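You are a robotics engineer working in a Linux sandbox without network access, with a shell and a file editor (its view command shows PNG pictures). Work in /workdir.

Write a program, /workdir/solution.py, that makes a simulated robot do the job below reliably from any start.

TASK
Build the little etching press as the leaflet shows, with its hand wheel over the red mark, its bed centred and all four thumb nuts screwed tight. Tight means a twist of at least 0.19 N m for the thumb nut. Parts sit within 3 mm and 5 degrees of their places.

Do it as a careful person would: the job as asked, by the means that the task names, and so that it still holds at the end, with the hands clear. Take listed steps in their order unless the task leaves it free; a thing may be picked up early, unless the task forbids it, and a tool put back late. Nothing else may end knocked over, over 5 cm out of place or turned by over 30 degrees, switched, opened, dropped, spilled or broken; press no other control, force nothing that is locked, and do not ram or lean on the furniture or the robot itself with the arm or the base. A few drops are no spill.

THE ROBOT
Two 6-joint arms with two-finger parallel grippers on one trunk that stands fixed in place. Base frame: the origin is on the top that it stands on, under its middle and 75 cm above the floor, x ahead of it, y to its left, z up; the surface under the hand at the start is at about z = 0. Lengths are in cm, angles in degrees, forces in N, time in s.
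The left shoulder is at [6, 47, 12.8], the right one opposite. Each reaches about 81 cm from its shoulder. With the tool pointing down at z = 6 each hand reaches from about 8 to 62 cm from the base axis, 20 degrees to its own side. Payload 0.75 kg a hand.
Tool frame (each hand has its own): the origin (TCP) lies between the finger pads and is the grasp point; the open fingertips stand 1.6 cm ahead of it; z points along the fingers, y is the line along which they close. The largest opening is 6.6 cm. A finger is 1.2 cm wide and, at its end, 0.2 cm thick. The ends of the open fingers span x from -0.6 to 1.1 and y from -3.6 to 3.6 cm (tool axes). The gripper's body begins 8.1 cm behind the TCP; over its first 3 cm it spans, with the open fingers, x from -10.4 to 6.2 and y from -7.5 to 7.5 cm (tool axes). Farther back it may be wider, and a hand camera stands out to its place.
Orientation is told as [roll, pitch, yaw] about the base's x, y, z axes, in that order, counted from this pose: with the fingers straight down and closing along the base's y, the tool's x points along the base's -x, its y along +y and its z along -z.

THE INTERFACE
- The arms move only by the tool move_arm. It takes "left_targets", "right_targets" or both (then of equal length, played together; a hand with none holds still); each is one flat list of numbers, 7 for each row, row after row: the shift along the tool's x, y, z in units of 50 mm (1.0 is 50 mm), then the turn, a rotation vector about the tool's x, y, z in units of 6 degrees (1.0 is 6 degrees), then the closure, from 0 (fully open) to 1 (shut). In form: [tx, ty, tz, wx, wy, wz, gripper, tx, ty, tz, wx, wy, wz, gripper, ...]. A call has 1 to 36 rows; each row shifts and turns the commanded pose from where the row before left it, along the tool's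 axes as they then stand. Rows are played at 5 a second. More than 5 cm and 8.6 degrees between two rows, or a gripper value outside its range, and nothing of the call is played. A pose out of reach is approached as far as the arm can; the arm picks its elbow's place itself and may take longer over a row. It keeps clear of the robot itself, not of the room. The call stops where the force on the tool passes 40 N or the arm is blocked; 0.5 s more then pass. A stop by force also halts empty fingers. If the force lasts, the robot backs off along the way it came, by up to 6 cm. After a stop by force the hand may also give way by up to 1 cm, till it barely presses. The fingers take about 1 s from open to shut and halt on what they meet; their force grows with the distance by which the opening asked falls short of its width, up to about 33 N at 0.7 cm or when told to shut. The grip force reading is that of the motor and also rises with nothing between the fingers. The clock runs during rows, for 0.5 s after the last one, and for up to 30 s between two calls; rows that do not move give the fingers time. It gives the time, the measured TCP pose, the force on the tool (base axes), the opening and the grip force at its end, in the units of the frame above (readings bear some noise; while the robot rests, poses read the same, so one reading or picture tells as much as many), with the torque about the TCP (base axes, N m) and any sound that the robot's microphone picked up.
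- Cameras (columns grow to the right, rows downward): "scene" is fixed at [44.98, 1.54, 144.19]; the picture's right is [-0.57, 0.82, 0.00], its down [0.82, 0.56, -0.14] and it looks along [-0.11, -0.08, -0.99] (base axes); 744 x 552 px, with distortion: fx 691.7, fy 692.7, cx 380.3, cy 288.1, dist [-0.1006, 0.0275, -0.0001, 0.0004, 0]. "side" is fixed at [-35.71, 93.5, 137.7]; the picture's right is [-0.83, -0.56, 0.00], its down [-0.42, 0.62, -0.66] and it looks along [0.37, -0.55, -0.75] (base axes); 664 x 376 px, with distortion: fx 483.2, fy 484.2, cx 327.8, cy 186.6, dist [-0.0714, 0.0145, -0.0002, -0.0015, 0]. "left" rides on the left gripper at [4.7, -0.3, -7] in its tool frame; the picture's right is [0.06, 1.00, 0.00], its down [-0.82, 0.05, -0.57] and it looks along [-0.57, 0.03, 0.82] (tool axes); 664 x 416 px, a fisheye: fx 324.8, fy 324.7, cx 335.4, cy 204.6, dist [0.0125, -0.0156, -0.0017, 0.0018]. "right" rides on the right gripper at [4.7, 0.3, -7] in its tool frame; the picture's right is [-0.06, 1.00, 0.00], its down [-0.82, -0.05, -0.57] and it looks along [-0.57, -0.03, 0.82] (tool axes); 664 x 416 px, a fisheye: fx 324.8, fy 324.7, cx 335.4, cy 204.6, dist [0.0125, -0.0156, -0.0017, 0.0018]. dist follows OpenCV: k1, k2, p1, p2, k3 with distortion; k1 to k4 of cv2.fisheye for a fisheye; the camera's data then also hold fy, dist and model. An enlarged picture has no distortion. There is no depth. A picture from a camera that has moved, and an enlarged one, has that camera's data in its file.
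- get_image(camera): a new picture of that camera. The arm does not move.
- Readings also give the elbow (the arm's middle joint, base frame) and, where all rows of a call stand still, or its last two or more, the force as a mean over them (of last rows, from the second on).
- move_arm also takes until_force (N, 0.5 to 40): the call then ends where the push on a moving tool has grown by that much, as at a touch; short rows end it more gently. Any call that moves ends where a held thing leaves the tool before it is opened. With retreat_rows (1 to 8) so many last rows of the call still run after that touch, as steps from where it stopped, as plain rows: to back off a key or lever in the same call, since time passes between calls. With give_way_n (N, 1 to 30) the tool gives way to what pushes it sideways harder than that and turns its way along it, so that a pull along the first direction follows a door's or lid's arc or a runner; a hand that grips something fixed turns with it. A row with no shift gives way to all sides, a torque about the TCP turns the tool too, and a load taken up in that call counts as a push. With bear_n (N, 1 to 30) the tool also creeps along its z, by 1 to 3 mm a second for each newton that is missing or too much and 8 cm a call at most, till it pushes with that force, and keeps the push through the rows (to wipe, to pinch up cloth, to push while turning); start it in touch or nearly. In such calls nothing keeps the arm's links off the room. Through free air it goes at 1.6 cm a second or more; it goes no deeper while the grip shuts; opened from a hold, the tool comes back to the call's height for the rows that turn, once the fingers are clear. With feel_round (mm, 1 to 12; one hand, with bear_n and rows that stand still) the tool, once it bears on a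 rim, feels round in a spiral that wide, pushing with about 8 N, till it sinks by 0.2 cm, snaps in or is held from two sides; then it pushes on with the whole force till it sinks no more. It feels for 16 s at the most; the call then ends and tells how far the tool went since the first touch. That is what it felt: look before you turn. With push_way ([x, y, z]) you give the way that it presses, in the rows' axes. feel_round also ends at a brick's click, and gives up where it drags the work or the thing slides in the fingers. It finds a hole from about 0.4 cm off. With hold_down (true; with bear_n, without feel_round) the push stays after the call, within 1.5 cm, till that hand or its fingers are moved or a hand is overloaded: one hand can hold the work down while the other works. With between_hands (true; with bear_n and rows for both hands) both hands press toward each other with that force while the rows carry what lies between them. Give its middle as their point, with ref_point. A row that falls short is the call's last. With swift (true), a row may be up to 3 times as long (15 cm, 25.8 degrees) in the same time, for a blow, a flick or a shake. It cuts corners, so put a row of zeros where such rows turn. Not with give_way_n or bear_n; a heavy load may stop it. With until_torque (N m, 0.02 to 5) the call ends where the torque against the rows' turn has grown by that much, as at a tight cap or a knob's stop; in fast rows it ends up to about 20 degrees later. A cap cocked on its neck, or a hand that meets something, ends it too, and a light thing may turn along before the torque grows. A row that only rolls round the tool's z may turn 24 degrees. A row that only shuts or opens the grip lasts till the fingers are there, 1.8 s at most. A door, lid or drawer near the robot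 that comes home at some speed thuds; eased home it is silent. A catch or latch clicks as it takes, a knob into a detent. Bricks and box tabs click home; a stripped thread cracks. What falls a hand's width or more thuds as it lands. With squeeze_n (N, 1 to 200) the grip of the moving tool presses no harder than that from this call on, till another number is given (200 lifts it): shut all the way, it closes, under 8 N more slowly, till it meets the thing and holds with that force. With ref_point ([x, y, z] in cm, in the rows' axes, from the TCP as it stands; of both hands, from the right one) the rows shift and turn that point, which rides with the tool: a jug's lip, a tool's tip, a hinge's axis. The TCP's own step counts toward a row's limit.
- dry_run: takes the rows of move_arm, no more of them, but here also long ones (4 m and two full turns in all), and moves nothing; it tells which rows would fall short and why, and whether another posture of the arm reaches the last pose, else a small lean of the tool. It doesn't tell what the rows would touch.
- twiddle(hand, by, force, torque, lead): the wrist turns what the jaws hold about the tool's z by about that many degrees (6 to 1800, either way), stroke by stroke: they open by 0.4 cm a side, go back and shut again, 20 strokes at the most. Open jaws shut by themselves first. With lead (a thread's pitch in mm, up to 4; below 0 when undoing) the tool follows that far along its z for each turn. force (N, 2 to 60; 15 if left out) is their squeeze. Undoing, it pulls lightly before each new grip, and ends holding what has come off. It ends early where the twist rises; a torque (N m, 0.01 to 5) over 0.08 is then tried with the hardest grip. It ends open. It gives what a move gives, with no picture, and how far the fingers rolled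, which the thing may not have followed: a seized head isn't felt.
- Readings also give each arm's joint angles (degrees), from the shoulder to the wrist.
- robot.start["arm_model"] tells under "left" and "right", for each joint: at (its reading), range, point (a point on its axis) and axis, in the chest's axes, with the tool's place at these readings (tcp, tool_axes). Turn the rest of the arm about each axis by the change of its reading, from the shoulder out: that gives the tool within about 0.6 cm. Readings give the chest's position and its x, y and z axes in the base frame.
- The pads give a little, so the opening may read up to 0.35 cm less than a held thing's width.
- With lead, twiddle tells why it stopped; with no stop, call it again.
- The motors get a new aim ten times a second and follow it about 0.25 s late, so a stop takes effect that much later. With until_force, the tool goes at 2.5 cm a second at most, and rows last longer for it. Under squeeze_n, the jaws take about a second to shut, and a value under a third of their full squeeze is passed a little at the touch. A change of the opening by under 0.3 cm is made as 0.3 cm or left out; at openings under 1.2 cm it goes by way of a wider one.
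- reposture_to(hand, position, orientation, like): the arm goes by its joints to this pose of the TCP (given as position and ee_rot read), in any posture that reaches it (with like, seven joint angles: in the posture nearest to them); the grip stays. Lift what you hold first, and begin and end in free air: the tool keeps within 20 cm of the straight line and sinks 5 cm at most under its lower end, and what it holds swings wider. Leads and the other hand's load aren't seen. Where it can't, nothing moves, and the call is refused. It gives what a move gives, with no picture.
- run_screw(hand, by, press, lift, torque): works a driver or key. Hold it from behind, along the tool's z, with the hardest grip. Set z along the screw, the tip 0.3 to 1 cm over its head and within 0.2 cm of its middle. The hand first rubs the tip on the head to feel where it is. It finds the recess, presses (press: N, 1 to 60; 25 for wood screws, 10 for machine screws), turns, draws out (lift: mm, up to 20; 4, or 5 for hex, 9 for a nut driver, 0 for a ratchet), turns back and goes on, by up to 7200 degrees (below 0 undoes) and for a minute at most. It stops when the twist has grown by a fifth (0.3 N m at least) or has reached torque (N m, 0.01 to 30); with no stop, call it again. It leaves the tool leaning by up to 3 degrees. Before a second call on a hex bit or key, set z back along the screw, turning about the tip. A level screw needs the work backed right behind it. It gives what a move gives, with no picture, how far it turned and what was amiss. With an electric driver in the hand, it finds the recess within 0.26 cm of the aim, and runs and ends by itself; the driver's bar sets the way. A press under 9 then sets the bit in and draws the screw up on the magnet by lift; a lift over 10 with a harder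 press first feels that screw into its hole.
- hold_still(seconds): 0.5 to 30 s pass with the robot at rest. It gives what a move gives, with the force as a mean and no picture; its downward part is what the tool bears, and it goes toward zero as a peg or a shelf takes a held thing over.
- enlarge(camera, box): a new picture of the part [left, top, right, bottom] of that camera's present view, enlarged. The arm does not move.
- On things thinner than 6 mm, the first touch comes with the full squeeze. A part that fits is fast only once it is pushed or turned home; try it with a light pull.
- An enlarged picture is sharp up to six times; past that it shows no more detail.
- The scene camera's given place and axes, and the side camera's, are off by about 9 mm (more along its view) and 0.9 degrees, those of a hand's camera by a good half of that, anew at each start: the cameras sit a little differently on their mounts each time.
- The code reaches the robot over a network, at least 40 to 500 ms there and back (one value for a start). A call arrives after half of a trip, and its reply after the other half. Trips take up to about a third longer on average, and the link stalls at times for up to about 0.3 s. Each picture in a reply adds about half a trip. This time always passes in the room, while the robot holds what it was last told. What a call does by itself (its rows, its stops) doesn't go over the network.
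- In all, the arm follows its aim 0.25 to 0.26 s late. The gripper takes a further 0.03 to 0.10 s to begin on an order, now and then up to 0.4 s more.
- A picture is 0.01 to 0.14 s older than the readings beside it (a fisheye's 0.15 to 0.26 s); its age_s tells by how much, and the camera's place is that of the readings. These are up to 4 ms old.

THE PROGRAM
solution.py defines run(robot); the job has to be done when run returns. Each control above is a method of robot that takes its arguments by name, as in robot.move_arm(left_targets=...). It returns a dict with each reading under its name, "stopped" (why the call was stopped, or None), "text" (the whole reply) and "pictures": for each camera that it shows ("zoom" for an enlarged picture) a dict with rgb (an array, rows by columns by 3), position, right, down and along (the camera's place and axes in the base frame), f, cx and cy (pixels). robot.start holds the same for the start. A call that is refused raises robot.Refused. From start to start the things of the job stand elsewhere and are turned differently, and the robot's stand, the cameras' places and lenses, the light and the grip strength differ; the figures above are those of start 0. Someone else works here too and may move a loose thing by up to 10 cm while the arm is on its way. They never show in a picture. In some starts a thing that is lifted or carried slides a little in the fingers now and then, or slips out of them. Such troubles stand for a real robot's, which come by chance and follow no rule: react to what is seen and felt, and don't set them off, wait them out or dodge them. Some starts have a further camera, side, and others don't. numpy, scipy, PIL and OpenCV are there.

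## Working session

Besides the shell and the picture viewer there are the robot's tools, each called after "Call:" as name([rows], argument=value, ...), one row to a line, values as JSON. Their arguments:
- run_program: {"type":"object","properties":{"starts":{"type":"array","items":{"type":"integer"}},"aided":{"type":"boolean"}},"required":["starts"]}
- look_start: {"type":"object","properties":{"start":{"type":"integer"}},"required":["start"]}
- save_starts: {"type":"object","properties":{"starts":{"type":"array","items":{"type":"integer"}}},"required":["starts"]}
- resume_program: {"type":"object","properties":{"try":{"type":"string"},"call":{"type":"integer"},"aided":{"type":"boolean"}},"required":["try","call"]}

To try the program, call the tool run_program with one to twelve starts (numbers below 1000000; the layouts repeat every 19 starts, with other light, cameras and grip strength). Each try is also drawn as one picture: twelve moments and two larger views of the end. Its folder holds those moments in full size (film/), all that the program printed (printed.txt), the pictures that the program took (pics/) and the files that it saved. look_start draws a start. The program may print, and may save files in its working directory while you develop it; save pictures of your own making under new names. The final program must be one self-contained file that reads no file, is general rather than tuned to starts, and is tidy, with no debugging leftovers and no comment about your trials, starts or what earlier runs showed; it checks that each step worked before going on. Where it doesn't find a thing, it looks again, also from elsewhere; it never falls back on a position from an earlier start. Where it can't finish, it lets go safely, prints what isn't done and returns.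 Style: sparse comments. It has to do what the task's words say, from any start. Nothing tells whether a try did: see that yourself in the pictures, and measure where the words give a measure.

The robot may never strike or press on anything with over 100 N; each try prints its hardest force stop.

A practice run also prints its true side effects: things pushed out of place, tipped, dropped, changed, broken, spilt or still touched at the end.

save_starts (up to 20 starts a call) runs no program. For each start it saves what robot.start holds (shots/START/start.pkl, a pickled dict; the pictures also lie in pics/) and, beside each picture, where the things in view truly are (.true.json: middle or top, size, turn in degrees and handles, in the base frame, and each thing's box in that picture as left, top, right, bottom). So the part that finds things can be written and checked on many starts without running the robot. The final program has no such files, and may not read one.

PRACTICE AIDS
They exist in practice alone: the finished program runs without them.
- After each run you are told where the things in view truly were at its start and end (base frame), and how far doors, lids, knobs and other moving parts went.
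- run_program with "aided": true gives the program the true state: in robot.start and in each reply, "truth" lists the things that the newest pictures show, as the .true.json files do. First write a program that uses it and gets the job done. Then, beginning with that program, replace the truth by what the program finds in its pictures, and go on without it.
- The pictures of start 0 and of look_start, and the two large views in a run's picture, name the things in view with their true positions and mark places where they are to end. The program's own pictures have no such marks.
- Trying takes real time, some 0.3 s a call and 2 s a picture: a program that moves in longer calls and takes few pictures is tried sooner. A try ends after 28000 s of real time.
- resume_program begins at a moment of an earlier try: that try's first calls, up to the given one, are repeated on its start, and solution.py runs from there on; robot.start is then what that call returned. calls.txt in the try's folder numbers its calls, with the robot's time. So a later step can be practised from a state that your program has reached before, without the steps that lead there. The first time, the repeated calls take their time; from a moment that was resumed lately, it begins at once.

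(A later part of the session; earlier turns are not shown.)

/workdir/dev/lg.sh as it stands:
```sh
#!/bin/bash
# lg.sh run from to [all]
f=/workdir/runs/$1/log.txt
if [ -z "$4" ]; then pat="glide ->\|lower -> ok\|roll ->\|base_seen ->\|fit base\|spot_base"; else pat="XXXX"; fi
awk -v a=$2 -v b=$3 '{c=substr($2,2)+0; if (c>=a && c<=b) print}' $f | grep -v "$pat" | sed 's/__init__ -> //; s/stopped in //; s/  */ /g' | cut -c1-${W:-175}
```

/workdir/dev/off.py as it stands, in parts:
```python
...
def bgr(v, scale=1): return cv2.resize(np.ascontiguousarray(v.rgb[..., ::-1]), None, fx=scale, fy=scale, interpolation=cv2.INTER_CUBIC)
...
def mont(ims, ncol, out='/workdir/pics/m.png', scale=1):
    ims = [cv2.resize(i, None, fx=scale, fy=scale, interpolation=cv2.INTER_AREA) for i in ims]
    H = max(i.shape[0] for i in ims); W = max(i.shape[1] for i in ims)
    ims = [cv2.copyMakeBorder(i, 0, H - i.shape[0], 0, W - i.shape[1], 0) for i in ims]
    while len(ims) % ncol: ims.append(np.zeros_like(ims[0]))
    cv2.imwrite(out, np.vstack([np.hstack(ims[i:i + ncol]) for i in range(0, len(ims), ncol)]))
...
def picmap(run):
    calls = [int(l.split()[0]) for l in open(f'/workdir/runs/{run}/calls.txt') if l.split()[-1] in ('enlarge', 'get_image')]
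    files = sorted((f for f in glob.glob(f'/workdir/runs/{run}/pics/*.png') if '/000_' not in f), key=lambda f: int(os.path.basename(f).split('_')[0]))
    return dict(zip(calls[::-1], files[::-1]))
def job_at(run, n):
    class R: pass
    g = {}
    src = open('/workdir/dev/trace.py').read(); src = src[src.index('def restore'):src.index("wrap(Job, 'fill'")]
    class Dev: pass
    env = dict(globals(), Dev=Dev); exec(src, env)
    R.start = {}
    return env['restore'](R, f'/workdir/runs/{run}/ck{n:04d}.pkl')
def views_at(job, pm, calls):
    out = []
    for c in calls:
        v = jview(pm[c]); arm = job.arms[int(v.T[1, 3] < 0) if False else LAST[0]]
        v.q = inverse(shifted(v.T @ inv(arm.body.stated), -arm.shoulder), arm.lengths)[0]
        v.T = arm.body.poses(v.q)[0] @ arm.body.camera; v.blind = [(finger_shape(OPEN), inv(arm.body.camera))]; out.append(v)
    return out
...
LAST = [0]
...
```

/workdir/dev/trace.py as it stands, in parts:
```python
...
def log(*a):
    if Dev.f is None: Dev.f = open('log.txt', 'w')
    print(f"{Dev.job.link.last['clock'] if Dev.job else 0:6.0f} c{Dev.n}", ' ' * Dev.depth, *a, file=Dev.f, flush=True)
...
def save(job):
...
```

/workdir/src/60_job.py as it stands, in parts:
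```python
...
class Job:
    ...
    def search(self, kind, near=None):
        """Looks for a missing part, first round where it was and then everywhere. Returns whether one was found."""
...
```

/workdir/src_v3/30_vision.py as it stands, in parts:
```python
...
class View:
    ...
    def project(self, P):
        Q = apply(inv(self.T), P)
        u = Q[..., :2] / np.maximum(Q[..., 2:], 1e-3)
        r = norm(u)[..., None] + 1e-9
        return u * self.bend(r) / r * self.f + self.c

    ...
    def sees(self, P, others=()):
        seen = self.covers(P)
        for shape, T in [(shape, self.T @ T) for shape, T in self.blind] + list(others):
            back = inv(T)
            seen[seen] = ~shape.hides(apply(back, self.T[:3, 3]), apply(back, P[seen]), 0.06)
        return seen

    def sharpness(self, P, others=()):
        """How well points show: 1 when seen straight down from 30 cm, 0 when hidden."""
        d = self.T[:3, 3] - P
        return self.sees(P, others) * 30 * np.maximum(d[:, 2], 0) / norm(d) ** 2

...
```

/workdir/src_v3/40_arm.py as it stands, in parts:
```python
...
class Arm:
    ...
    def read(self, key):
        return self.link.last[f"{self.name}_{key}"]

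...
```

View /workdir/pics/end21.png

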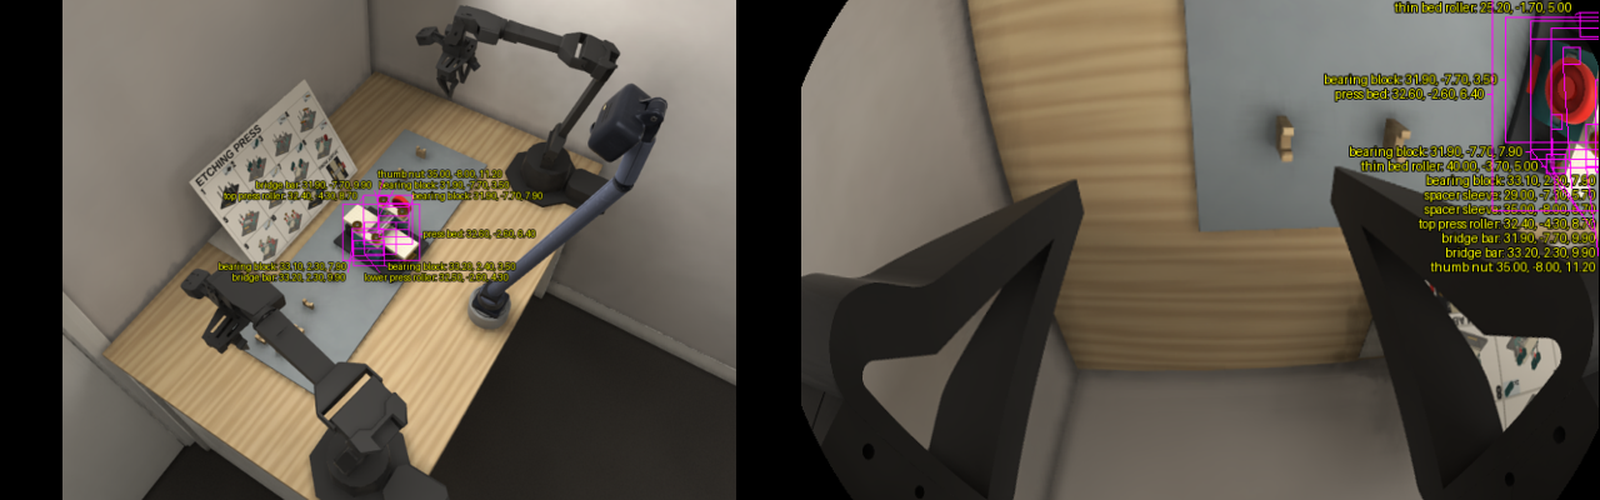

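```bash
cd /workdir; cat > dev/nuts.py <<'E'
import sys,re,glob
import numpy as np
for f in sorted(glob.glob(f'/workdir/runs/{sys.argv[1]}/log.txt')):
    L=open(f).read().split('\n'); out=[]; cur=None
    for l in L:
        if '-------- tighten' in l: cur=[]; out.append((l.split()[1],cur))
        elif '========' in l or '-------- bed' in l: cur=None
        elif cur is not None:
            m=re.search(r'measure -> thumb nut \[(.*?)\]',l)
            if m: cur.append('h%.2f'%float(m.group(1).split()[2]))
            m=re.search(r'roll -> (\d+) (True|False) j6 (\S+) w (\S+) F \[(.*?)\] \[(.*?)\]',l)
            if m and float(m.group(4))<3:
                F=np.array(eval(m.group(5))); t=eval(m.group(6))[2]
                if m.group(1)=='3': cur.append('t%.2f'%t)
                elif m.group(2)=='False': cur.append('STOP@%d'%(float(m.group(3))+150))
                else: cur.append('F%.0f'%np.hypot(*F[:2]))
            if 'REBASE' in l: cur.append('**REBASE**')
            if 'RAISED' in l and 'roll' in l: cur.append('!!'+l.split('RAISED')[1][10:50])
    print(f.split('/')[-2])
    for c,o in out: print('  ',c,' '.join(o))
E
python3 dev/nuts.py '020*' | sed 's/h0\./h./g; s/t0\./t./g'
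```

```text
020_start10
   c696 h.72 F1 h.62 F4 h.53 F4 h.42 F2 h.33 F1 h.23 F1 h.14 F2 h.07 F1 h.01 STOP@142 t.35 t.38 h-0.05
   c822 h.74 F3 h.66 F2 h.55 F1 h.45 F2 h.38 F2 h.25 F3 h.15 F1 h.07 F1 h.01 STOP@126 t.33 t.39 h-0.02
   c939 h.72 F1 h.64 F8 h.54 F2 h.42 F4 h.34 F7 h.23 F5 h.14 F1 h.08 F2 h.01 STOP@125 t.39 h-0.02
   c1076 h.73 F6 h.65 F1 h.53 F2 h.45 F4 h.34 F9 h.24 F2 h.15 F4 h.08 F2 h.02 STOP@161 t.36 t.34 t.41 h-0.02
020_start11
020_start12
   c626 h.75 F1 h.63 F1 h.53 F2 h.43 F1 h.34 F1 h.24 F1 h.19 F1 h.08 F1 h.01 STOP@144 t.32 t.38 h-0.03
   c781 h.75 F4 h.64 F7 h.57 F7 h.46 F3 h.35 F3 **REBASE** h.27 h.28 F2 h.19 F6 h.11 F5 h.06 F9 h-0.00 STOP@29 t.36 t.44 h.00
   c919 h.72 F4 h.66 F3 h.58 F4 h.48 F3 h.38 F4 h.28 F10 h.17 F5 h.12 F3 h.05 STOP@158 t.40 h.01
   c1080 h.74 F3 h.65 F2 h.56 F1 h.47 F6 h.37 F5 h.26 F2 h.17 F1 h.10 F5 h.05 STOP@141 t.38 h-0.03
020_start21
   c696 h.79 F5 h.63 F7 h.53 F6 h.43 F4 h.34 F4 h.23 F2 h.15 F4 h.09 F5 h.02 STOP@163 t.34 t.39 h-0.04
   c812 h.71 F1 h.64 F7 h.54 F10 h.46 F1 h.36 F4 h.26 F2 h.16 F6 h.09 F6 **REBASE** h.06 h.04 STOP@149 t.33 t.37 h-0.00
   c954 h.75 F5 h.67 F6 h.58 F10 h.48 F3 h.38 F8 h.28 F4 **REBASE** h.20 F10 h.11 F5 h.06 F7 h-0.01 !!stopped in row 26 (right hand): the held **REBASE** h-0.00 h-0.00 STOP@28 t.35 t.35 t.38 h.00
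   c1151 h.73 F4 h.65 F1 h.56 F2 **REBASE** h.44 h.44 F5 h.38 F8 h.25 F6 h.14 F2 h.08 F12 h.01 STOP@125 t.26 t.32 t.38 **REBASE** h-0.02
020_start22
   c724 h.71 F2 h.67 F2 h.55 F6 h.45 F4 h.34 F5 h.31 F7 h.17 F3 h.10 F1 h.04 F1 h.03 STOP@7 t.43 h-0.03
   c871 h.73 F6 h.64 F3 h.51 F6 h.41 F9 h.31 F10 h.24 F2 h.16 F6 **REBASE** h.11 h.13 F4 h.06 F5 h-0.02 STOP@9 t.37 h-0.03
   c1014 h.73 F2 h.72 F3 h.66 F1 h.54 F3 h.48 F1 h.37 F3 h.29 F4 h.19 F6 h.11 F6 h.03 STOP@127 t.32 t.35 t.41 h.00
   c1160 h.77 F5 h.72 F2 **REBASE** h.63 h.62 F9 h.54 F9 h.48 F0 h.34 F4 h.26 F2 **REBASE** h.14 h.17 F4 h.12 F1 h.03 STOP@160 t.35 t.37 h-0.02
020_start32
   c675 h.70 F2 h.62 F2 h.52 F6 h.43 F4 h.33 F2 h.23 F5 h.14 F6 h.09 F2 h-0.00 STOP@149 t.30 t.35 t.38 h-0.04
   c825 h.74 F2 h.64 F1 h.55 F3 h.47 F2 h.36 F7 h.28 F3 h.18 F1 h.12 F2 h.06 F2 h.01 STOP@24 t.36 t.36 t.32 t.36 t.33 t.28 t.09 t.34 t.40 h.04
   c961 h.74 F5 h.64 F10 h.56 F9 h.47 F2 h.36 F6 h.27 F5 h.17 F0 h.08 F2 h.04 STOP@166 t.37 h-0.03
   c1098 h.74 F2 h.75 F4 h.74 F3 h.75 F1 h.65 F9 h.57 F2 h.49 F6 h.37 F9 h.31 F7 h.19 h.20 F1 h.11 F6 h.04 STOP@176 t.38 h-0.02
020_start36
   c939 h.73 F3 h.64 F3 h.53 F3 h.43 F3 h.33 F4 h.24 F7 h.15 F7 h.08 F8 h.02 STOP@141 t.33 t.31 t.39 h-0.02
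   c1053 h.73 F1 h.65 F2 h.55 F5 h.46 F3 h.36 F2 h.25 F2 h.16 F0 h.10 F1 h.03 F5 h-0.04 STOP@56 t.32 t.37 h-0.05
   c1178 h.75 F4 h.62 F1 h.54 F5 h.42 F5 h.34 F7 h.26 F1 h.13 F3 h.10 F0 h.02 STOP@155 t.34 t.39 h-0.04
   c1295 h.75 F3 h.62 h.64 F3 h.53 F4 h.42 F4 h.34 F1 h.23 F2 h.13 F4 h.08 F4 h.01 STOP@135 t.33 t.44 h-0.02
020_start44
   c625 h.70 F1 h.61 F5 h.51 F2 h.44 F6 h.33 F3 h.23 F7 h.15 F3 h.08 F1 h.01 F0 h-0.05 STOP@17 t.42 h-0.06
   c771 h.71 F3 h.62 F6 h.56 F9 h.45 F4 h.39 F4 h.27 F0 h.14 F5 **REBASE** h.10 h.11 F4 h.04 STOP@140 t.28 t.35 t.34 t.40 h-0.03
   c911 h.67 F1 h.71 F9 h.64 F5 h.54 F2 h.39 F4 h.31 F2 h.21 F9 **REBASE** h.13 h.13 F2 h.10 F13 h-0.01 STOP@138 t.34 t.35 t.43 h-0.03
   c1075 h.74 F4 h.67 F4 h.55 F3 h.47 F4 h.34 F4 h.25 F6 h.16 F1 h.10 F1 h.04 STOP@138 t.38 h.01
020_start7
   c652 h.71 F1 h.63 F3 h.53 F1 h.44 F6 h.34 F7 h.25 F1 h.16 F1 h.10 F2 h.04 F1 h-0.02 STOP@22 t.32 t.33 t.36 t.31 t.28 t.24 t.23 t.41 h-0.04
   c806 h.74 F5 h.63 F3 h.54 F1 h.46 F8 h.36 F5 h.27 F2 h.17 F9 h.11 F5 h.04 F2 h-0.03 STOP@13 t.39 h-0.02
   c940 h.74 F4 h.66 F2 h.56 F2 h.45 F2 **REBASE** h.39 h.39 F2 h.24 F10 h.14 F2 **REBASE** h.14 h.13 F6 h.06 F7 h-0.01 STOP@27 t.39 h-0.01
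   c1122 h.75 F3 h.65 F6 h.54 F2 h.45 F1 h.36 F5 h.27 F6 h.17 F3 h.12 F8 h.04 STOP@150 t.31 t.35 t.36 t.32 t.36 t.44 h-0.02
020_start8
   c683 h.71 F6 h.62 F5 h.58 F10 h.44 F2 h.34 F2 h.25 F2 h.15 F2 h.12 F2 h.04 STOP@156 t.36 t.40 h-0.02
   c832 h.74 F6 h.61 F2 h.52 F5 h.45 F5 h.34 F5 h.26 F1 h.13 F3 h.07 F4 h.03 STOP@129 t.35 t.41 h-0.03
   c952 h.73 F6 h.65 F3 h.56 F2 h.47 F1 h.37 F5 h.27 F2 h.16 F2 h.10 F6 h.04 STOP@163 t.33 t.32 t.37 h-0.02
   c1095 h.76 F6 h.63 F1 h.53 F1 h.44 F2 h.34 F7 h.24 F3 h.15 F1 h.08 F7 h.00 STOP@141 t.35 t.34 t.39 h-0.03
```

```bash
cd /workdir; python3 -c "
from PIL import Image
a=[Image.open('runs/020_start21/film/'+n).crop((150,60,480,370)).resize((660,620),Image.LANCZOS) for n in ('08_1056s.png','11_1807s.png')]
im=Image.new('RGB',(1320,620)); im.paste(a[0],(0,0)); im.paste(a[1],(660,0)); im.save('pics/cmp21.png')"
```

```text
(no output)
```

View /workdir/pics/cmp21.png

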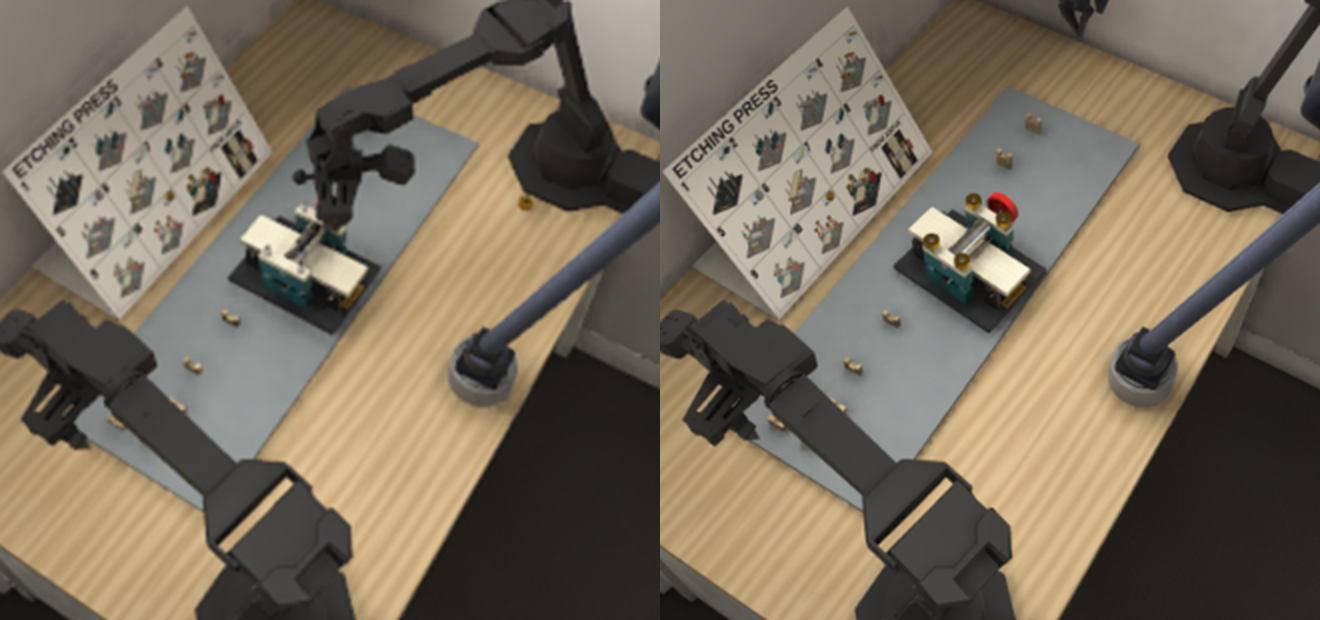

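```bash
cd /workdir; W=200 dev/lg.sh 020_start11 240 600 | head -70; ls runs/020_start11 | grep "^chart"
```

```text
 453 c240 release 
 458 c242 insert -> in
 458 c242 check_seat 
 458 c242 sides SIDES
 460 c246 fit lower roller 0.52 n186 d[-0.03 0.2 -0.36 0.61 -0.02 -0.31] s-10 all 0.49 0.51 0.52 0.49 0.44 0.42
 460 c246 check_seat -> SEATED [0. 0. 0.] TRUE [-0.1 0.1 0. ] t90
 460 c246 fill ======== thin roller [-7.5 0. 3. ] cpu61 MB299
 460 c246 plan 2.0 left (43.2,25.9,2.0) l9 e92 r0.00 o3.2 | left (26.0,-7.2,5.0) l9 e33 r0.10 o2.5
 472 c252 fit thin roller+ 0.66 n288 d[-0.02 -0.01 0.06 -1.32 0.14 0.14] s1 all 0.66 0.66
 472 c252 refind -> [43.19 25.9 1.99] yaw-1 tilt0.0 TRUE [-0.8 0.2 0. ] t90
 472 c252 plan 1.6 left (43.2,25.9,2.0) l9 e92 r0.00 o3.2 | left (26.0,-7.2,5.0) l9 e33 r0.10 o2.5
 472 c252 pick left (43.2,25.9,2.0) l9 e92 r0.00 o3.2
 482 c258 STOP move_arm row 6 (left hand): the held thing left the tool; the commanded pose is now the measured one []
 482 c258 glide RAISED Stopped('row 6 (left hand): the held thing left the tool; the commanded pose is now the measured one')
 482 c258 pick RAISED Stopped('row 6 (left hand): the held thing left the tool; the commanded pose is now the measured one')
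 482 c258 back_off BACK left
 486 c260 back_off BACK left
 488 c262 search SEARCH thin roller [43.45 25.81 0. ]
 498 c269 survey -> 2
 498 c269 find thin roller next 0.00 | 0.69 [43.13 25.91 2. ] yaw-1 tilt0.0
 498 c269 plan 2.0 left (37.2,26.0,2.0) l9 e104 r0.00 o3.2 | left (26.0,-7.2,5.0) l9 e33 r0.10 o2.5
 506 c274 fit thin roller+ 0.66 n289 d[-0.05 0.02 0.08 -1.64 -0.45 0.11] s1 all 0.66 0.65
 506 c274 refind -> [37.17 26.04 2. ] yaw-1 tilt0.0 TRUE [-0.8 0.1 0. ] t90
 506 c274 plan 1.6 left (37.2,26.0,2.0) l9 e104 r0.00 o3.2 | left (26.0,-7.2,5.0) l9 e33 r0.10 o2.5
 506 c274 pick left (37.2,26.0,2.0) l9 e104 r0.00 o3.2
 516 c279 pick -> ok w1.48
 516 c279 plan 1.4 left (26.0,-7.2,5.0) l9 e34 r0.10 o2.5
 518 c280 STOP move_arm row 6 (left hand): the held thing left the tool; the commanded pose is now the measured one []
 518 c280 SOUND thud
 518 c280 go RAISED Stopped('row 6 (left hand): the held thing left the tool; the commanded pose is now the measured one')
 518 c280 back_off BACK left
 520 c282 back_off BACK left
 522 c284 search SEARCH thin roller [37.08 16.29 0. ]
 538 c291 survey -> 2
 538 c291 find thin roller next 0.31
 538 c291 find thin roller next 0.31
 588 c320 survey -> 9
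 588 c320 find thin roller next 0.00 | 0.33 [37.87 25.35 2. ] yaw3 tilt0.0
 588 c320 find thin roller next 0.39
 649 c350 survey -> 9
 649 c350 find thin roller next 0.00
 649 c350 find thin roller next 0.00
 700 c379 survey -> 9
 700 c379 find thin roller next 0.00
 700 c379 find thin roller next 0.00 | 0.30 [37.86 25.09 2.37] yaw-4 tilt8.6
 751 c408 survey -> 9
 751 c408 find thin roller next 0.00
 751 c408 find thin roller next 0.00
 751 c408 plan 2.5 left (43.1,25.9,2.0) l9 e91 r0.00 o3.2 | left (26.0,-7.2,5.0) l9 e28 r0.10 o2.5
 765 c414 fit thin roller+ 0.59 n246 d[ 0.03 -0. 0.03 0.24 0.7 0.13] s1 all 0.59 0.58
 765 c414 refind -> [43.16 25.9 2.01] yaw-1 tilt0.0 TRUE [-0.7 0.2 -0. ] t90
 765 c414 plan 2.1 left (43.2,25.9,2.0) l9 e91 r0.00 o3.2 | left (26.0,-7.2,5.0) l9 e28 r0.10 o2.5
 765 c414 pick left (43.2,25.9,2.0) l9 e91 r0.00 o3.2
 775 c419 pick -> ok w1.48
 775 c419 plan 2.0 left (26.0,-7.2,5.0) l9 e28 r0.10 o2.5
 780 c423 fit thin roller 0.67 n142 d[ 0.02 -0.01 0.04 1.29 -0.06 0.02] s0 all 0.67
 780 c423 inspect -> True held [0.38 0.02 1.03] w1.48
 780 c423 plan 1.3 left (26.0,-7.2,5.0) l10 e31 r0.10 o2.5
 780 c423 insert left (26.0,-7.2,5.0) l10 e31 r0.10 o2.5
 794 c433 release 
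 797 c435 insert -> in
 797 c435 check_seat 
 797 c435 sides SIDES
 800 c439 fit thin roller 0.73 n112 d[ 0.01 -0.03 0.02 -0.14 0. -0.08] s3 all 0.73
 800 c439 check_seat -> SEATED [0. 0. 0.] TRUE [-0.1 -0.3 0. ] t90
 800 c439 fill ======== thin roller [7.5 0. 3. ] cpu72 MB299
 800 c439 search SEARCH thin roller None
 848 c468 survey -> 9
 848 c468 find thin roller next 0.28
 848 c468 find thin roller next 0.00 | 0.36 [37.82 26.12 1.59] yaw-4 tilt0.0
chart0103.jpg
chart0269.jpg
chart0291.jpg
chart0320.jpg
chart0350.jpg
chart0379.jpg
chart0408.jpg
chart0468.jpg
chart0497.jpg
chart0526.jpg
chart0555.jpg
```

```bash
cd /workdir; W=200 dev/lg.sh 020_start11 468 600 | head -30; python3 -c "
import cv2,numpy as np
ims=[]
for n in ('0103','0291','0320','0468'):
    im=cv2.imread(f'runs/020_start11/chart{n}.jpg')
    # x=37,y=25 -> row 425-1-(37+6)/.16, col 800-1-(25+64)/.16
    r,c=int(424-43/.16),int(799-89/.16)
    ims.append(cv2.resize(im[r-80:r+80,c-80:c+110],None,fx=2,fy=2,interpolation=cv2.INTER_CUBIC))
cv2.imwrite('pics/s11.png',np.hstack(ims))"; sed -n '275,295p' runs/020_start11/calls.txt | cut -c1-120; ls runs/020_start11/pics | sed -n '1,400p' | tr '\n' ' ' | cut -c1-1500
```

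```text
 848 c468 survey -> 9
 848 c468 find thin roller next 0.28
 848 c468 find thin roller next 0.00 | 0.36 [37.82 26.12 1.59] yaw-4 tilt0.0
 902 c497 survey -> 9
 902 c497 find thin roller next 0.00
 902 c497 find thin roller next 0.00
 957 c526 survey -> 9
 957 c526 find thin roller next 0.00 | 0.30 [37.71 26.21 2.21] yaw8 tilt4.1
 957 c526 find thin roller next 0.44
 1014 c555 survey -> 9
 1014 c555 find thin roller next 0.00
 1014 c555 find thin roller next 0.00
 1014 c555 fill RAISED Unfinished('no thin roller was found that the fingers can take')
 1014 c555 finish 
 1021 c556 END 79.065825805
275 509.4 s move_arm
276 510.8 s move_arm
277 512.4 s move_arm
278 513.8 s move_arm
279 515.8 s move_arm
280 518.3 s move_arm
281 519.3 s reposture_to
282 520.3 s move_arm
283 521.3 s reposture_to
284 522.4 s move_arm
285 524.2 s move_arm
286 528.7 s move_arm
287 530.0 s hold_still
288 530.4 s get_image
289 536.7 s move_arm
290 538.1 s hold_still
291 538.4 s get_image
292 540.4 s move_arm
293 543.3 s move_arm
294 544.6 s hold_still
295 545.0 s get_image
000_left.json 000_left.png 000_right.json 000_right.png 000_scene.json 000_scene.png 000_side.json 000_side.png 009_right.json 009_right.png 013_right.json 013_right.png 017_right.json 017_right.png 021_right.json 021_right.png 025_right.json 025_right.png 029_right.json 029_right.png 033_right.json 033_right.png 037_right.json 037_right.png 040_right.json 040_right.png 044_right.json 044_right.png 048_right.json 048_right.png 051_right.json 051_right.png 055_right.json 055_right.png 059_right.json 059_right.png 063_right.json 063_right.png 068_right.json 068_right.png 073_left.json 073_left.png 077_left.json 077_left.png 081_left.json 081_left.png 085_left.json 085_left.png 089_left.json 089_left.png 092_left.json 092_left.png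 096_left.json 096_left.png 099_left.json 099_left.png 103_left.json 103_left.png 106_left.json 106_left.png 110_left.json 110_left.png 113_left.json 113_left.png 117_left.json 117_left.png 120_left.json 120_left.png 124_left.json 124_left.png 127_left.json 127_left.png 132_left.json 132_left.png 133_zoom.json 133_zoom.png 146_left.json 146_left.png 147_zoom.json 147_zoom.png 158_right.json 158_right.png 159_zoom.json 159_zoom.png 171_right.json 171_right.png 172_zoom.json 172_zoom.png 189_right.json 189_right.png 190_zoom.json 190_zoom.png 196_left.json 196_left.png 197_zoom.json 197_zoom.png 209_left.json 209_left.png 210_zoom.json 210_zoom.png 232_left.json 232_left.png 233_zoom.json 233_zoom.png 238_left.json 238_left.png 239_zoom.json 239_zoom.png 
```

View /workdir/pics/s11.png

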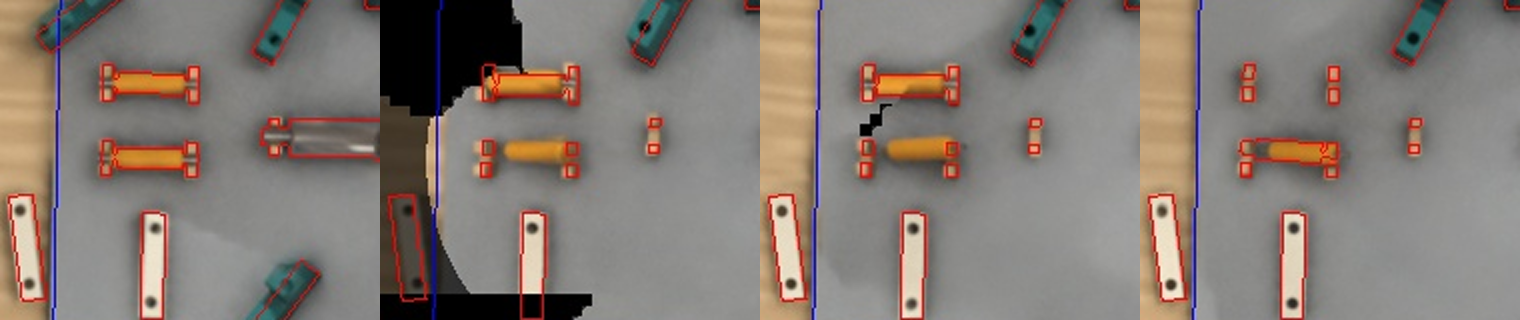

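```bash
cd /workdir; cat > dev/drops.py <<'E'
import sys,re,glob
for f in sorted(glob.glob(f'/workdir/runs/{sys.argv[1]}/log.txt')):
    L=open(f).read().split('\n'); seat=''; pick=''; tp=0; npick=0; ev=[]
    for i,l in enumerate(L):
        if '========' in l: seat=l.split('========')[1].split('[')[0].strip()
        if re.search(r'pick (left|right)',l): pick=l.split('pick')[1][:32]; npick+=1; tp=float(l.split()[0])
        if ' STOP ' in l and 'left the tool' in l:
            nxt=[x for x in L[i+1:i+40] if 'SEARCH' in x or 'find ' in x or 'check_seat ->' in x][:3]
            how=[x for x in L[i+1:i+4] if 'RAISED' in x][:1]
            ev.append(f"   {l.split()[0]}s {l.split()[1]} pick#{npick} {seat}{pick} +{float(l.split()[0])-tp:.0f}s {re.search(r'row \d+',l).group(0)} {how[0].split()[2] if how else ''} {'thud' if 'SOUND' in L[i+1] else ''} -> "+' ; '.join(re.sub(r'\s+',' ',' '.join(x.split()[2:]))[:70].replace(seat,'') for x in nxt[:2]))
    print(f.split('/')[-2],'picks',npick); print('\n'.join(ev)) if ev else None
E
python3 dev/drops.py '0[12][17890]*' 2>&1 | cut -c1-230
```

```text
010_start0 picks 0
010_start3 picks 4
011_start0 picks 13
011_start13 picks 16
011_start17 picks 21
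011_start3 picks 23
017_start0 picks 14
017_start1 picks 5
017_start13 picks 19
017_start17 picks 23
017_start2 picks 16
   261s c124 pick#1 bearing block left (29.9,16.7,2.3) l0 e96 r0. +12s row 6 glide  -> search SEARCH  [30.1 16.51 0. ] ; find  next 0.46 | 0.64 [29.9 16.72 2.29] yaw156 tilt1.1
017_start4 picks 11
017_start6 picks 4
017_start9 picks 3
018_start0 picks 21
018_start1 picks 26
   327s c162 pick#3 bearing block left (19.5,18.1,2.1) l2 e108 r0 +15s row 7 go thud -> search SEARCH  [20.88 16.08 0. ] ; find  next 0.48 | 0.81 [20.16 17.07 2.14] yaw9 tilt8.2
   366s c185 pick#4 bearing block left (20.2,17.0,2.1) l2 e107 r0 +15s row 7 go thud -> search SEARCH  [21.78 14.65 0. ] ; find  next 0.38 | 0.59 [22.02 16.22 2.3 ] yaw19 tilt0.0
018_start13 picks 8
018_start17 picks 12
018_start2 picks 16
   681s c365 pick#11 sleeve right (11.6,-34.6,0.7) l18 e129 +12s row 8 go thud -> search SEARCH  [ 18.01 -22.55 0. ] ; find  next 0.53 | 0.56 [ 22.74 -27.69 1.6 ] yaw-111 tilt90.0
018_start3 picks 8
018_start4 picks 19
018_start5 picks 22
018_start6 picks 20
018_start9 picks 20
020_start10 picks 23
020_start11 picks 8
   482s c258 pick#6 thin roller left (43.2,25.9,2.0) l9 e92 r0. +10s row 6 glide  -> search SEARCH  [43.45 25.81 0. ] ; find  next 0.00 | 0.69 [43.13 25.91 2. ] yaw-1 tilt0.0
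   518s c280 pick#7 thin roller left (37.2,26.0,2.0) l9 e104 r0 +12s row 6 go thud -> search SEARCH  [37.08 16.29 0. ] ; find  next 0.31
020_start12 picks 26
   1082s c728 pick#20 thumb nut right (33.0,-43.5,0.9) l0 e119  +10s row 7 go thud -> search SEARCH  [ 36.42 -34.12 0. ] ; find  next 0.00 | 0.56 [ 35.34 -43.62 1.05] yaw-158 tilt89.1
020_start21 picks 24
   1500s c1049 pick#22 thumb nut right (48.1,-33.3,1.6) l0 e77 r +165s row 26 roll  -> search SEARCH  [ 9.87 -28.74 0. ] ; find  next 0.00 | 0.66 [ 8.15 -33.88 0.85] yaw1 tilt0.0
020_start22 picks 26
020_start32 picks 22
020_start36 picks 26
020_start44 picks 24
020_start7 picks 24
   920s c541 pick#15 bridge bar left (26.4,32.0,1.3) l0 e121 r0 +12s row 6 glide  -> search SEARCH  [26.45 31.9 0. ] ; find  next 0.51 | 0.83 [26.42 32.41 1.3 ] yaw1 tilt0.0
020_start8 picks 25
   1231s c794 pick#21 thumb nut right (33.2,-50.0,0.8) l0 e119  +8s row 6 glide  -> search SEARCH  [ 33.61 -50.12 0. ] ; find  next 0.00 | 0.69 [ 33.46 -49.89 0.84] yaw0 tilt0.0
```

```bash
cd /workdir; cat dev/off.py; cat dev/ed.py; cat dev/det2.py
```

```text
import pickle, sys, time, glob
for f in sorted(glob.glob('/workdir/src/*.py')): exec(compile(open(f).read(), f, 'exec'))
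np.set_printoptions(precision=2, suppress=True, linewidth=200)
def mkview(e, file):
    T = e['T']
    v = View(dict(rgb=cv2.imread(file)[..., ::-1], position=T[:3, 3], right=T[:3, 0], down=T[:3, 1], along=T[:3, 2], f=e['f'][0], fy=e['f'][1], cx=e['c'][0], cy=e['c'][1], dist=e['dist'], model='fisheye' if e['fisheye'] else None))
    if e.get('mount') is not None: v.blind = [(finger_shape(e.get('w', OPEN)), inv(e['mount']))]
    return v
def load8(run):
    D = pickle.load(open(f'/workdir/runs/{run}/log.pkl', 'rb'))
    return D, {e['name']: (e, mkview(e, f"/workdir/runs/{run}/{e['name']}.png")) for e in D['log'] if 'T' in e}
def bgr(v, scale=1): return cv2.resize(np.ascontiguousarray(v.rgb[..., ::-1]), None, fx=scale, fy=scale, interpolation=cv2.INTER_CUBIC)
def overlay(v, shape, T, others=(), scale=1, im=None, r=20):
    if im is None: im = bgr(v, scale)
    t = Trace(v, shape, T, T[:3, 3], others)
    if len(t.uv) < 4: return im
    o, s = t.measure(3)
    for u, oo, ss in zip(t.uv, o, s):
        cv2.circle(im, tuple((((u + .5) * scale - .5) * 16).round().astype(int)), r, (0, 255, 0) if ss > .4 and abs(oo) < 1 else (255, 0, 255), -1, cv2.LINE_AA, 4)
    return im
def mont(ims, ncol, out='/workdir/pics/m.png', scale=1):
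    ims = [cv2.resize(i, None, fx=scale, fy=scale, interpolation=cv2.INTER_AREA) for i in ims]
    H = max(i.shape[0] for i in ims); W = max(i.shape[1] for i in ims)
    ims = [cv2.copyMakeBorder(i, 0, H - i.shape[0], 0, W - i.shape[1], 0) for i in ims]
    while len(ims) % ncol: ims.append(np.zeros_like(ims[0]))
    cv2.imwrite(out, np.vstack([np.hstack(ims[i:i + ncol]) for i in range(0, len(ims), ncol)]))
import json, os, re
def jview(f):
    d = json.load(open(f[:-4] + '.json')); d['rgb'] = cv2.imread(f)[..., ::-1]; return View(d)
def unpack(e):
    T = e['T']
    v = View(dict(rgb=cv2.imdecode(e['png'], 1), position=T[:3, 3], right=T[:3, 0], down=T[:3, 1], along=T[:3, 2], f=e['f'][0], fy=e['f'][1], cx=e['c'][0], cy=e['c'][1], dist=e['dist'], model='fisheye' if e['fisheye'] else None))
    v.blind = [(finger_shape(round(w, 1)), T) for w, T in e['blind']]
    return v
NAMES = {'bearing block': BLOCK, 'lower press roller': LOWER, 'thin bed roller': THIN, 'spacer sleeve': SLEEVE, 'press bed': BED, 'top press roller': TOP, 'bridge bar': BAR, 'thumb nut': NUT}
def layout(s):
    out = []
    for f in glob.glob(f'/workdir/shots/{s % 19}/**/*.true.json', recursive=True):
        d = json.load(open(f)); d = d if isinstance(d, list) else d.get('things', d)
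        for t in d:
            if t['name'] in NAMES and all(norm(np.subtract(t['centre'], u['centre'])) > .5 for u in out): out.append(t)
    return out
def old_job(run, ck=None):
    d = pickle.load(open(ck or sorted(glob.glob(f'/workdir/runs/{run}/ck*.pkl'))[0], 'rb'))
    class Old: start = d['start']
    job = Job(Old)
    for a, e in zip(job.arms, d['arms']): a.body.set(e['x'])
    job.space.B = d['space']['B']
    return job, d
def survey_of(run):
    job, d = old_job(run); s = int(run.split('start')[1])
    n = sum('get_image' in l for l in open(f'/workdir/runs/{run}/calls.txt').readlines()[:d['n']])
    views = []
    for f in [f for f in sorted(glob.glob(f'/workdir/runs/{run}/pics/*.png')) if '/000_' not in f][:n]:
        v = jview(f); arm = job.arms['right' in f]
        v.q = inverse(shifted(v.T @ inv(arm.body.stated), -arm.shoulder), arm.lengths)[0]
        views.append(arm.mount(v, v.q))
    truth = layout(s); low = [t for t in truth if t['name'].startswith('lower')][0]['centre']
    M = job.space.B @ inv(frame((round(low[0] - 32.85) + 27.85, low[1] - 18.5, 2)))
    return job, views, [(NAMES[t['name']], apply(M, t['centre']), t.get('tilt', 0)) for t in truth]
SURVEYS = ['011_start0', '011_start3', '011_start13', '011_start17'] + [f'014_start{s}' for s in (20, 25, 27, 28, 30, 34)]
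def picmap(run):
    calls = [int(l.split()[0]) for l in open(f'/workdir/runs/{run}/calls.txt') if l.split()[-1] in ('enlarge', 'get_image')]
    files = sorted((f for f in glob.glob(f'/workdir/runs/{run}/pics/*.png') if '/000_' not in f), key=lambda f: int(os.path.basename(f).split('_')[0]))
    return dict(zip(calls[::-1], files[::-1]))
def job_at(run, n):
    class R: pass
    g = {}
    src = open('/workdir/dev/trace.py').read(); src = src[src.index('def restore'):src.index("wrap(Job, 'fill'")]
    class Dev: pass
    env = dict(globals(), Dev=Dev); exec(src, env)
    R.start = {}
    return env['restore'](R, f'/workdir/runs/{run}/ck{n:04d}.pkl')
def views_at(job, pm, calls):
    out = []
    for c in calls:
        v = jview(pm[c]); arm = job.arms[int(v.T[1, 3] < 0) if False else LAST[0]]
        v.q = inverse(shifted(v.T @ inv(arm.body.stated), -arm.shoulder), arm.lengths)[0]
        v.T = arm.body.poses(v.q)[0] @ arm.body.camera; v.blind = [(finger_shape(OPEN), inv(arm.body.camera))]; out.append(v)
    return out
def study_at(job, pm, n):
    LAST[0] = int('right' in pm[n - 1]); return views_at(job, pm, (n - 1, n))
LAST = [0]
def job_before(run, n): return job_at(run, max(c for c in (int(g[-8:-4]) for g in glob.glob(f'/workdir/runs/{run}/ck*.pkl')) if c <= n))
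def sub(file, old, new):
    file = [f for f in __import__('glob').glob('/workdir/src/*.py') + __import__('glob').glob('/workdir/dev/*.py') if f.split('/')[-1].startswith(file)][0]
    s = open(file).read(); assert s.count(old) == 1, (file, old[:80], s.count(old)); open(file, 'w').write(s.replace(old, new))
def cut(file, start, end, new):
    file = [f for f in __import__('glob').glob('/workdir/src/*.py') + __import__('glob').glob('/workdir/dev/*.py') if f.split('/')[-1].startswith(file)][0]
    s = open(file).read(); assert s.count(start) == 1, (file, start, s.count(start)); i = s.index(start); j = s.index(end, i) if end else len(s); open(file, 'w').write(s[:i] + new + s[j:])
exec(open('/workdir/dev/off.py').read())
from multiprocessing import Pool
def one(run):
    job, views, truth = survey_of(run); sp = job.space; t0 = time.process_time(); out = []
    chart = Chart(views)
    F0 = Chart.find; got = {}
    def find(self, kind, count, *a, **k): r = F0(self, kind, count, *a, **k); got[kind.name] = got.get(kind.name, ([], []))[0] + r, []; return r
    Chart.find = find
    job.stock(chart)
    Chart.find = F0
    for kind in KINDS:
        fits, rej = got[kind.name]; s = ''
        want = [t for t in truth if t[0] is kind]
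        for f in fits:
            c = apply(f.T, (kind.shape.hull.min(0) + kind.shape.hull.max(0)) / 2)
            d, t = min(((norm(c - t[1]), t) for t in want), key=lambda x: x[0])
            tilt = angle(f.T[:3, 2], Z); tilt = min(tilt, 180 - tilt) if kind in (SLEEVE, BAR, BED) else tilt
            bad = d > 0.6 and not (kind is NUT and d > 2 or kind is SLEEVE and len(want) < 4 and d > 2) or not kind.cradle and d < 2 and abs(tilt - t[2]) > 15
            s += f' {f.worth:.2f}' + (f'!{d:.1f}@{c.round(0)}t{tilt:.0f}' if bad else '')
        out.append(f'{kind.name[:3]}{s}' + ' MISS' * (kind.count - len(fits)) + (f'({max(rej):.2f})' if rej else ''))
    im = chart.rgb[..., ::-1].astype(np.uint8).copy(); im[~sp.table] //= 3
    for m, c in ((sp.heights > 0, (255, 0, 0)), (chart.apart(sp.placed() + sp.cradles()) == 0, (0, 0, 255))): cv2.drawContours(im, cv2.findContours(m.astype(np.uint8), cv2.RETR_LIST, cv2.CHAIN_APPROX_NONE)[0], -1, c, 1)
    cv2.imwrite(f'/workdir/pics/det_{run}.png', im[::-1, ::-1])
    return f'{run} {time.process_time() - t0:.0f}s ' + ' | '.join(out)
with Pool(2) as p:
    for line in p.imap(one, sys.argv[1:] or SURVEYS): print(line, flush=True)
```

```bash
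cd /workdir; cat > dev/drop1.py <<'E'
exec(open('/workdir/dev/off.py').read())
run='020_start11'; job=job_at(run,246); pm=picmap(run); LAST[0]=0
ims=[]
for c in [c for c in sorted(pm) if 285<c<=320]:
    v=views_at(job,pm,[c])[0]; P=np.array([37.8,25.3,2.])
    if v.sees(P[None])[0]:
        u=v.project(P).astype(int); im=cv2.copyMakeBorder(bgr(v),80,80,80,80,0)[u[1]:u[1]+160,u[0]:u[0]+160]; print(c, v.sharpness(P[None]))
        ims.append(cv2.resize(im,None,fx=2,fy=2,interpolation=cv2.INTER_CUBIC))
mont(ims[:8],4)
E
python3 dev/drop1.py
```

```text
288 [0.94]
291 [0.96]
301 [0.66]
307 [0.92]
```

View /workdir/pics/m.png

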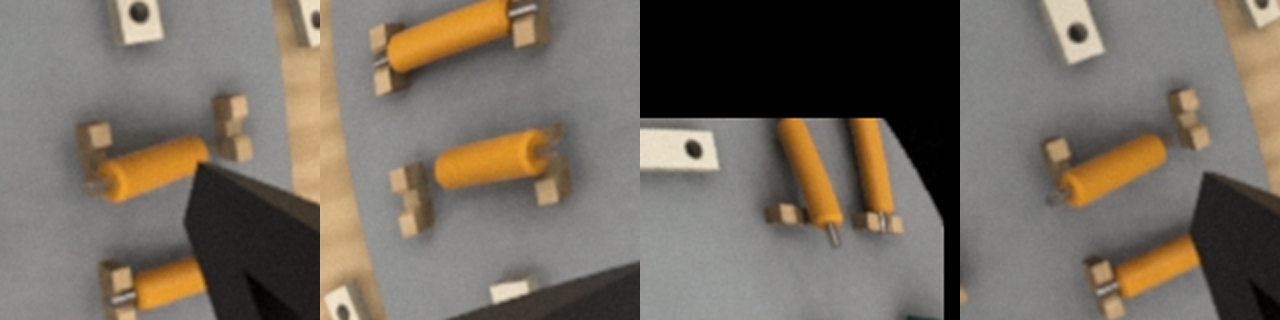

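```bash
cd /workdir; for r in runs/020*; do echo "$r: $(grep 'measure -> bed' $r/log.txt | awk '{print $1, $6,$7,$8,$9}' | tr '\n' '|')"; done; grep -B1 -A3 "NOT SEATED" runs/020*/log.txt | grep -v "glide\|base_seen" | cut -c6-200 | sed 's/log.txt//; s/  */ /g' | head -20; grep SEARCH runs/020_start36/log.txt runs/020_start22/log.txt runs/020_start8/log.txt runs/020_start44/log.txt| sed 's/  */ /g'; python3 dev/ins.py '020*' | tail -30
```

```text
runs/020_start10: 670 [0.23 0.02 4.43] yaw|686 [-0.07 -0.01 4.44] yaw|1770 [-0.08 -0.01 4.45] yaw|
runs/020_start11: 
runs/020_start12: 632 [0.13 0.04 4.42] yaw|1697 [0.12 0.03 4.42] yaw|
runs/020_start21: 628 [ 0.26 -0.08 4.42]|646 [0.02 0.03 4.43] yaw|1802 [0.08 0.06 4.43] yaw|
runs/020_start22: 819 [ 0.18 -0.02 4.42]|2335 [ 0.17 -0.04 4.43]|
runs/020_start32: 670 [0.24 0. 4.43] yaw|686 [-0.08 0.02 4.44] yaw|1849 [-0.09 0.02 4.44] yaw|
runs/020_start36: 1152 [0.17 0.02 4.45] yaw|2091 [0.17 0.02 4.46] yaw|
runs/020_start44: 720 [0.1 0.07 4.47] yaw|1892 [0.1 0.06 4.48] yaw|
runs/020_start7: 714 [ 0.09 -0.06 4.43]|1966 [ 0.09 -0.06 4.44]|
runs/020_start8: 728 [ 0.2 -0.04 4.42]|743 [ 0.03 -0.03 4.43]|1813 [-0.01 -0.04 4.43] yaw|
020_start22/- 1140 c602 fit bridge bar 0.81 n195 d[ 0.05 -0.01 0.55 10.09 -0.91 0.07] s0 all 0.56 0.81 0.74 0.75 0.75 0.61 0.31 0.30 0.33 0.62 0.62 0.62 0.49 0.48
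020_start22/: 1140 c602 check_seat -> NOT SEATED [ 0.01 -0. 0.64] TRUE [-0.1 0. 0.1] t10
020_start22/- 1140 c602 __init__ -> plan 3.2 right (32.1,-5.8,10.5) l9 e61 r0.00 o3.4 | right (32.1,-5.8,9.9) l0 e50 r0.35 o2.7
020_start22/- 1150 c607 fit bridge bar 0.82 n189 d[ 0.01 0.01 0.11 1.24 -0.15 0.1 ] s0 all 0.82
020_start22/- 1150 c607 refind -> [32.15 -5.79 10.65] yaw1 tilt10.4 TRUE [-0.1 -0. -0. ] t10

020_start22/- 1197 c640 fit bridge bar 0.73 n211 d[-0.09 -0.01 0.61 9.35 -0.83 0.08] s0 all 0.50 0.73 0.71 0.71 0.73 0.67 0.54 0.38 0.23 0.58 0.58 0.58 0.45 0.42
020_start22/: 1197 c640 check_seat -> NOT SEATED [-0.08 -0.01 0.63] TRUE [-0.1 0. 0.1] t10
020_start22/- 1197 c640 __init__ -> plan 3.2 right (32.0,-5.8,10.5) l9 e60 r0.00 o3.4 | right (32.1,-5.8,9.9) l0 e50 r0.35 o2.7
020_start22/- 1205 c645 fit bridge bar 0.87 n187 d[ 0.01 0.02 0.05 1.8 -0.24 0.08] s0 all 0.87
020_start22/- 1205 c645 refind -> [32.06 -5.79 10.58] yaw1 tilt10.8 TRUE [-0.2 -0. 0. ] t10

020_start32/- 961 c623 fit bridge bar 0.84 n234 d[ 0.12 0.05 0.42 -5.27 -0.02 0.12] s0 all 0.42 0.83 0.84 0.83 0.83 0.82 0.36 0.39 0.31 0.80 0.80 0.80 0.66 0.80
020_start32/: 961 c623 check_seat -> NOT SEATED [0.11 0.09 0.98] TRUE [-0.1 0. 0. ] t0
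020_start32/- 961 c623 __init__ -> plan 2.4 left (28.2,3.6,10.9) l0 e49 r0.00 o3.4 | left (28.1,3.5,9.9) l0 e58 r0.60 o2.7
020_start32/- 968 c628 fit bridge bar 0.81 n220 d[-0. -0.04 0.04 -0.2 -0.14 0.07] s0 all 0.81
020_start32/- 968 c628 refind -> [28.21 3.55 10.92] yaw0 tilt0.3 TRUE [-0.1 0. -0. ] t0
runs/020_start36/log.txt: 711 c441 search SEARCH sleeve [53.62 13.98 0. ]
runs/020_start36/log.txt: 732 c453 search SEARCH sleeve [54.84 14.55 0. ]
runs/020_start36/log.txt: 752 c462 search SEARCH sleeve [54.85 14.55 0. ]
runs/020_start36/log.txt: 770 c471 search SEARCH sleeve [55.9 14.77 0. ]
runs/020_start36/log.txt: 932 c570 search SEARCH sleeve [59.34 53.91 0. ]
runs/020_start36/log.txt: 991 c608 search SEARCH sleeve [ 34. -15.01 0. ]
runs/020_start22/log.txt: 231 c107 search SEARCH bearing block [29.67 25.19 0. ]
runs/020_start8/log.txt: 446 c276 search SEARCH thin roller [14.03 0.01 0. ]
runs/020_start8/log.txt: 1236 c798 search SEARCH thumb nut [ 33.61 -50.12 0. ]
runs/020_start44/log.txt: 623 c365 search SEARCH sleeve [ 6.82 -35.32 0. ]
== top ro z6.7 13
  0_10 c541 r l0 e42 r0.10 n4 dz0.26 F7 BLOCKED
  0_21 c538 r l0 e42 r0.10 n2 dz0.29 F8 BLOCKED
  0_21 c546 r l4 e48 r0.10 n2 dz0.16 F6 BLOCKED
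  0_10 c551 r l4 e49 r0.10 n3 dz0.27 F5 BLOCKED
  0_21 c575 r l9 e50 r0.10 n6 dz-0.39 F1 in
  0_7 c519 r l9 e51 r0.10 n2 dz-0.35 F2 in
== bridge z7.9 21
  0_32 c564 l l18 e25 r0.60 n11 dz-0.09 F8 in
  0_22 c580 r l3 e47 r0.35 n3 dz-0.39 F2 in NOT
  0_22 c656 r l2 e48 r0.60 n3 dz-0.44 F3 in
  0_21 c662 l l0 e51 r0.60 n2 dz-0.57 F3 in
  0_22 c617 r l2 e51 r0.90 n4 dz-0.43 F3 in NOT
  0_32 c599 l l0 e53 r0.60 n5 dz-0.29 F3 in NOT
  0_32 c638 l l0 e57 r0.90 n4 dz-0.38 F2 in
== thumb  z10.05 40
  0_10 c803 r l0 e19 r0.10 n5 dz-0.12 F7 BLOCKED
  0_10 c814 r l0 e19 r0.10 n1 dz-0.11 F5 in
  0_21 c801 r l0 e20 r0.10 n4 dz0.03 F7 in
  0_8 c1087 r l0 e28 r0.10 n1 dz-0.09 F6 in
  0_36 c1286 r l0 e29 r0.10 n2 dz-0.01 F7 in
  0_21 c1133 l l0 e31 r0.10 n1 dz-0.08 F6 BLOCKED
  0_32 c811 r l0 e31 r0.10 n7 dz0.42 F4 in
  0_32 c800 r l0 e32 r0.10 n5 dz0.11 F4 BLOCKED
  0_32 c789 r l0 e33 r0.10 n5 dz0.12 F7 BLOCKED
  0_44 c1067 l l0 e41 r0.10 n1 dz0.59 F4 in
  0_44 c900 r l0 e45 r0.10 n4 dz-0.32 F1 in
  0_7 c928 r l0 e48 r0.10 n5 dz-0.34 F3 in
  0_32 c1086 l l0 e51 r0.10 n5 dz-0.31 F3 in
  0_22 c716 r l0 e61 r0.10 n1 dz-0.38 F2 in
```

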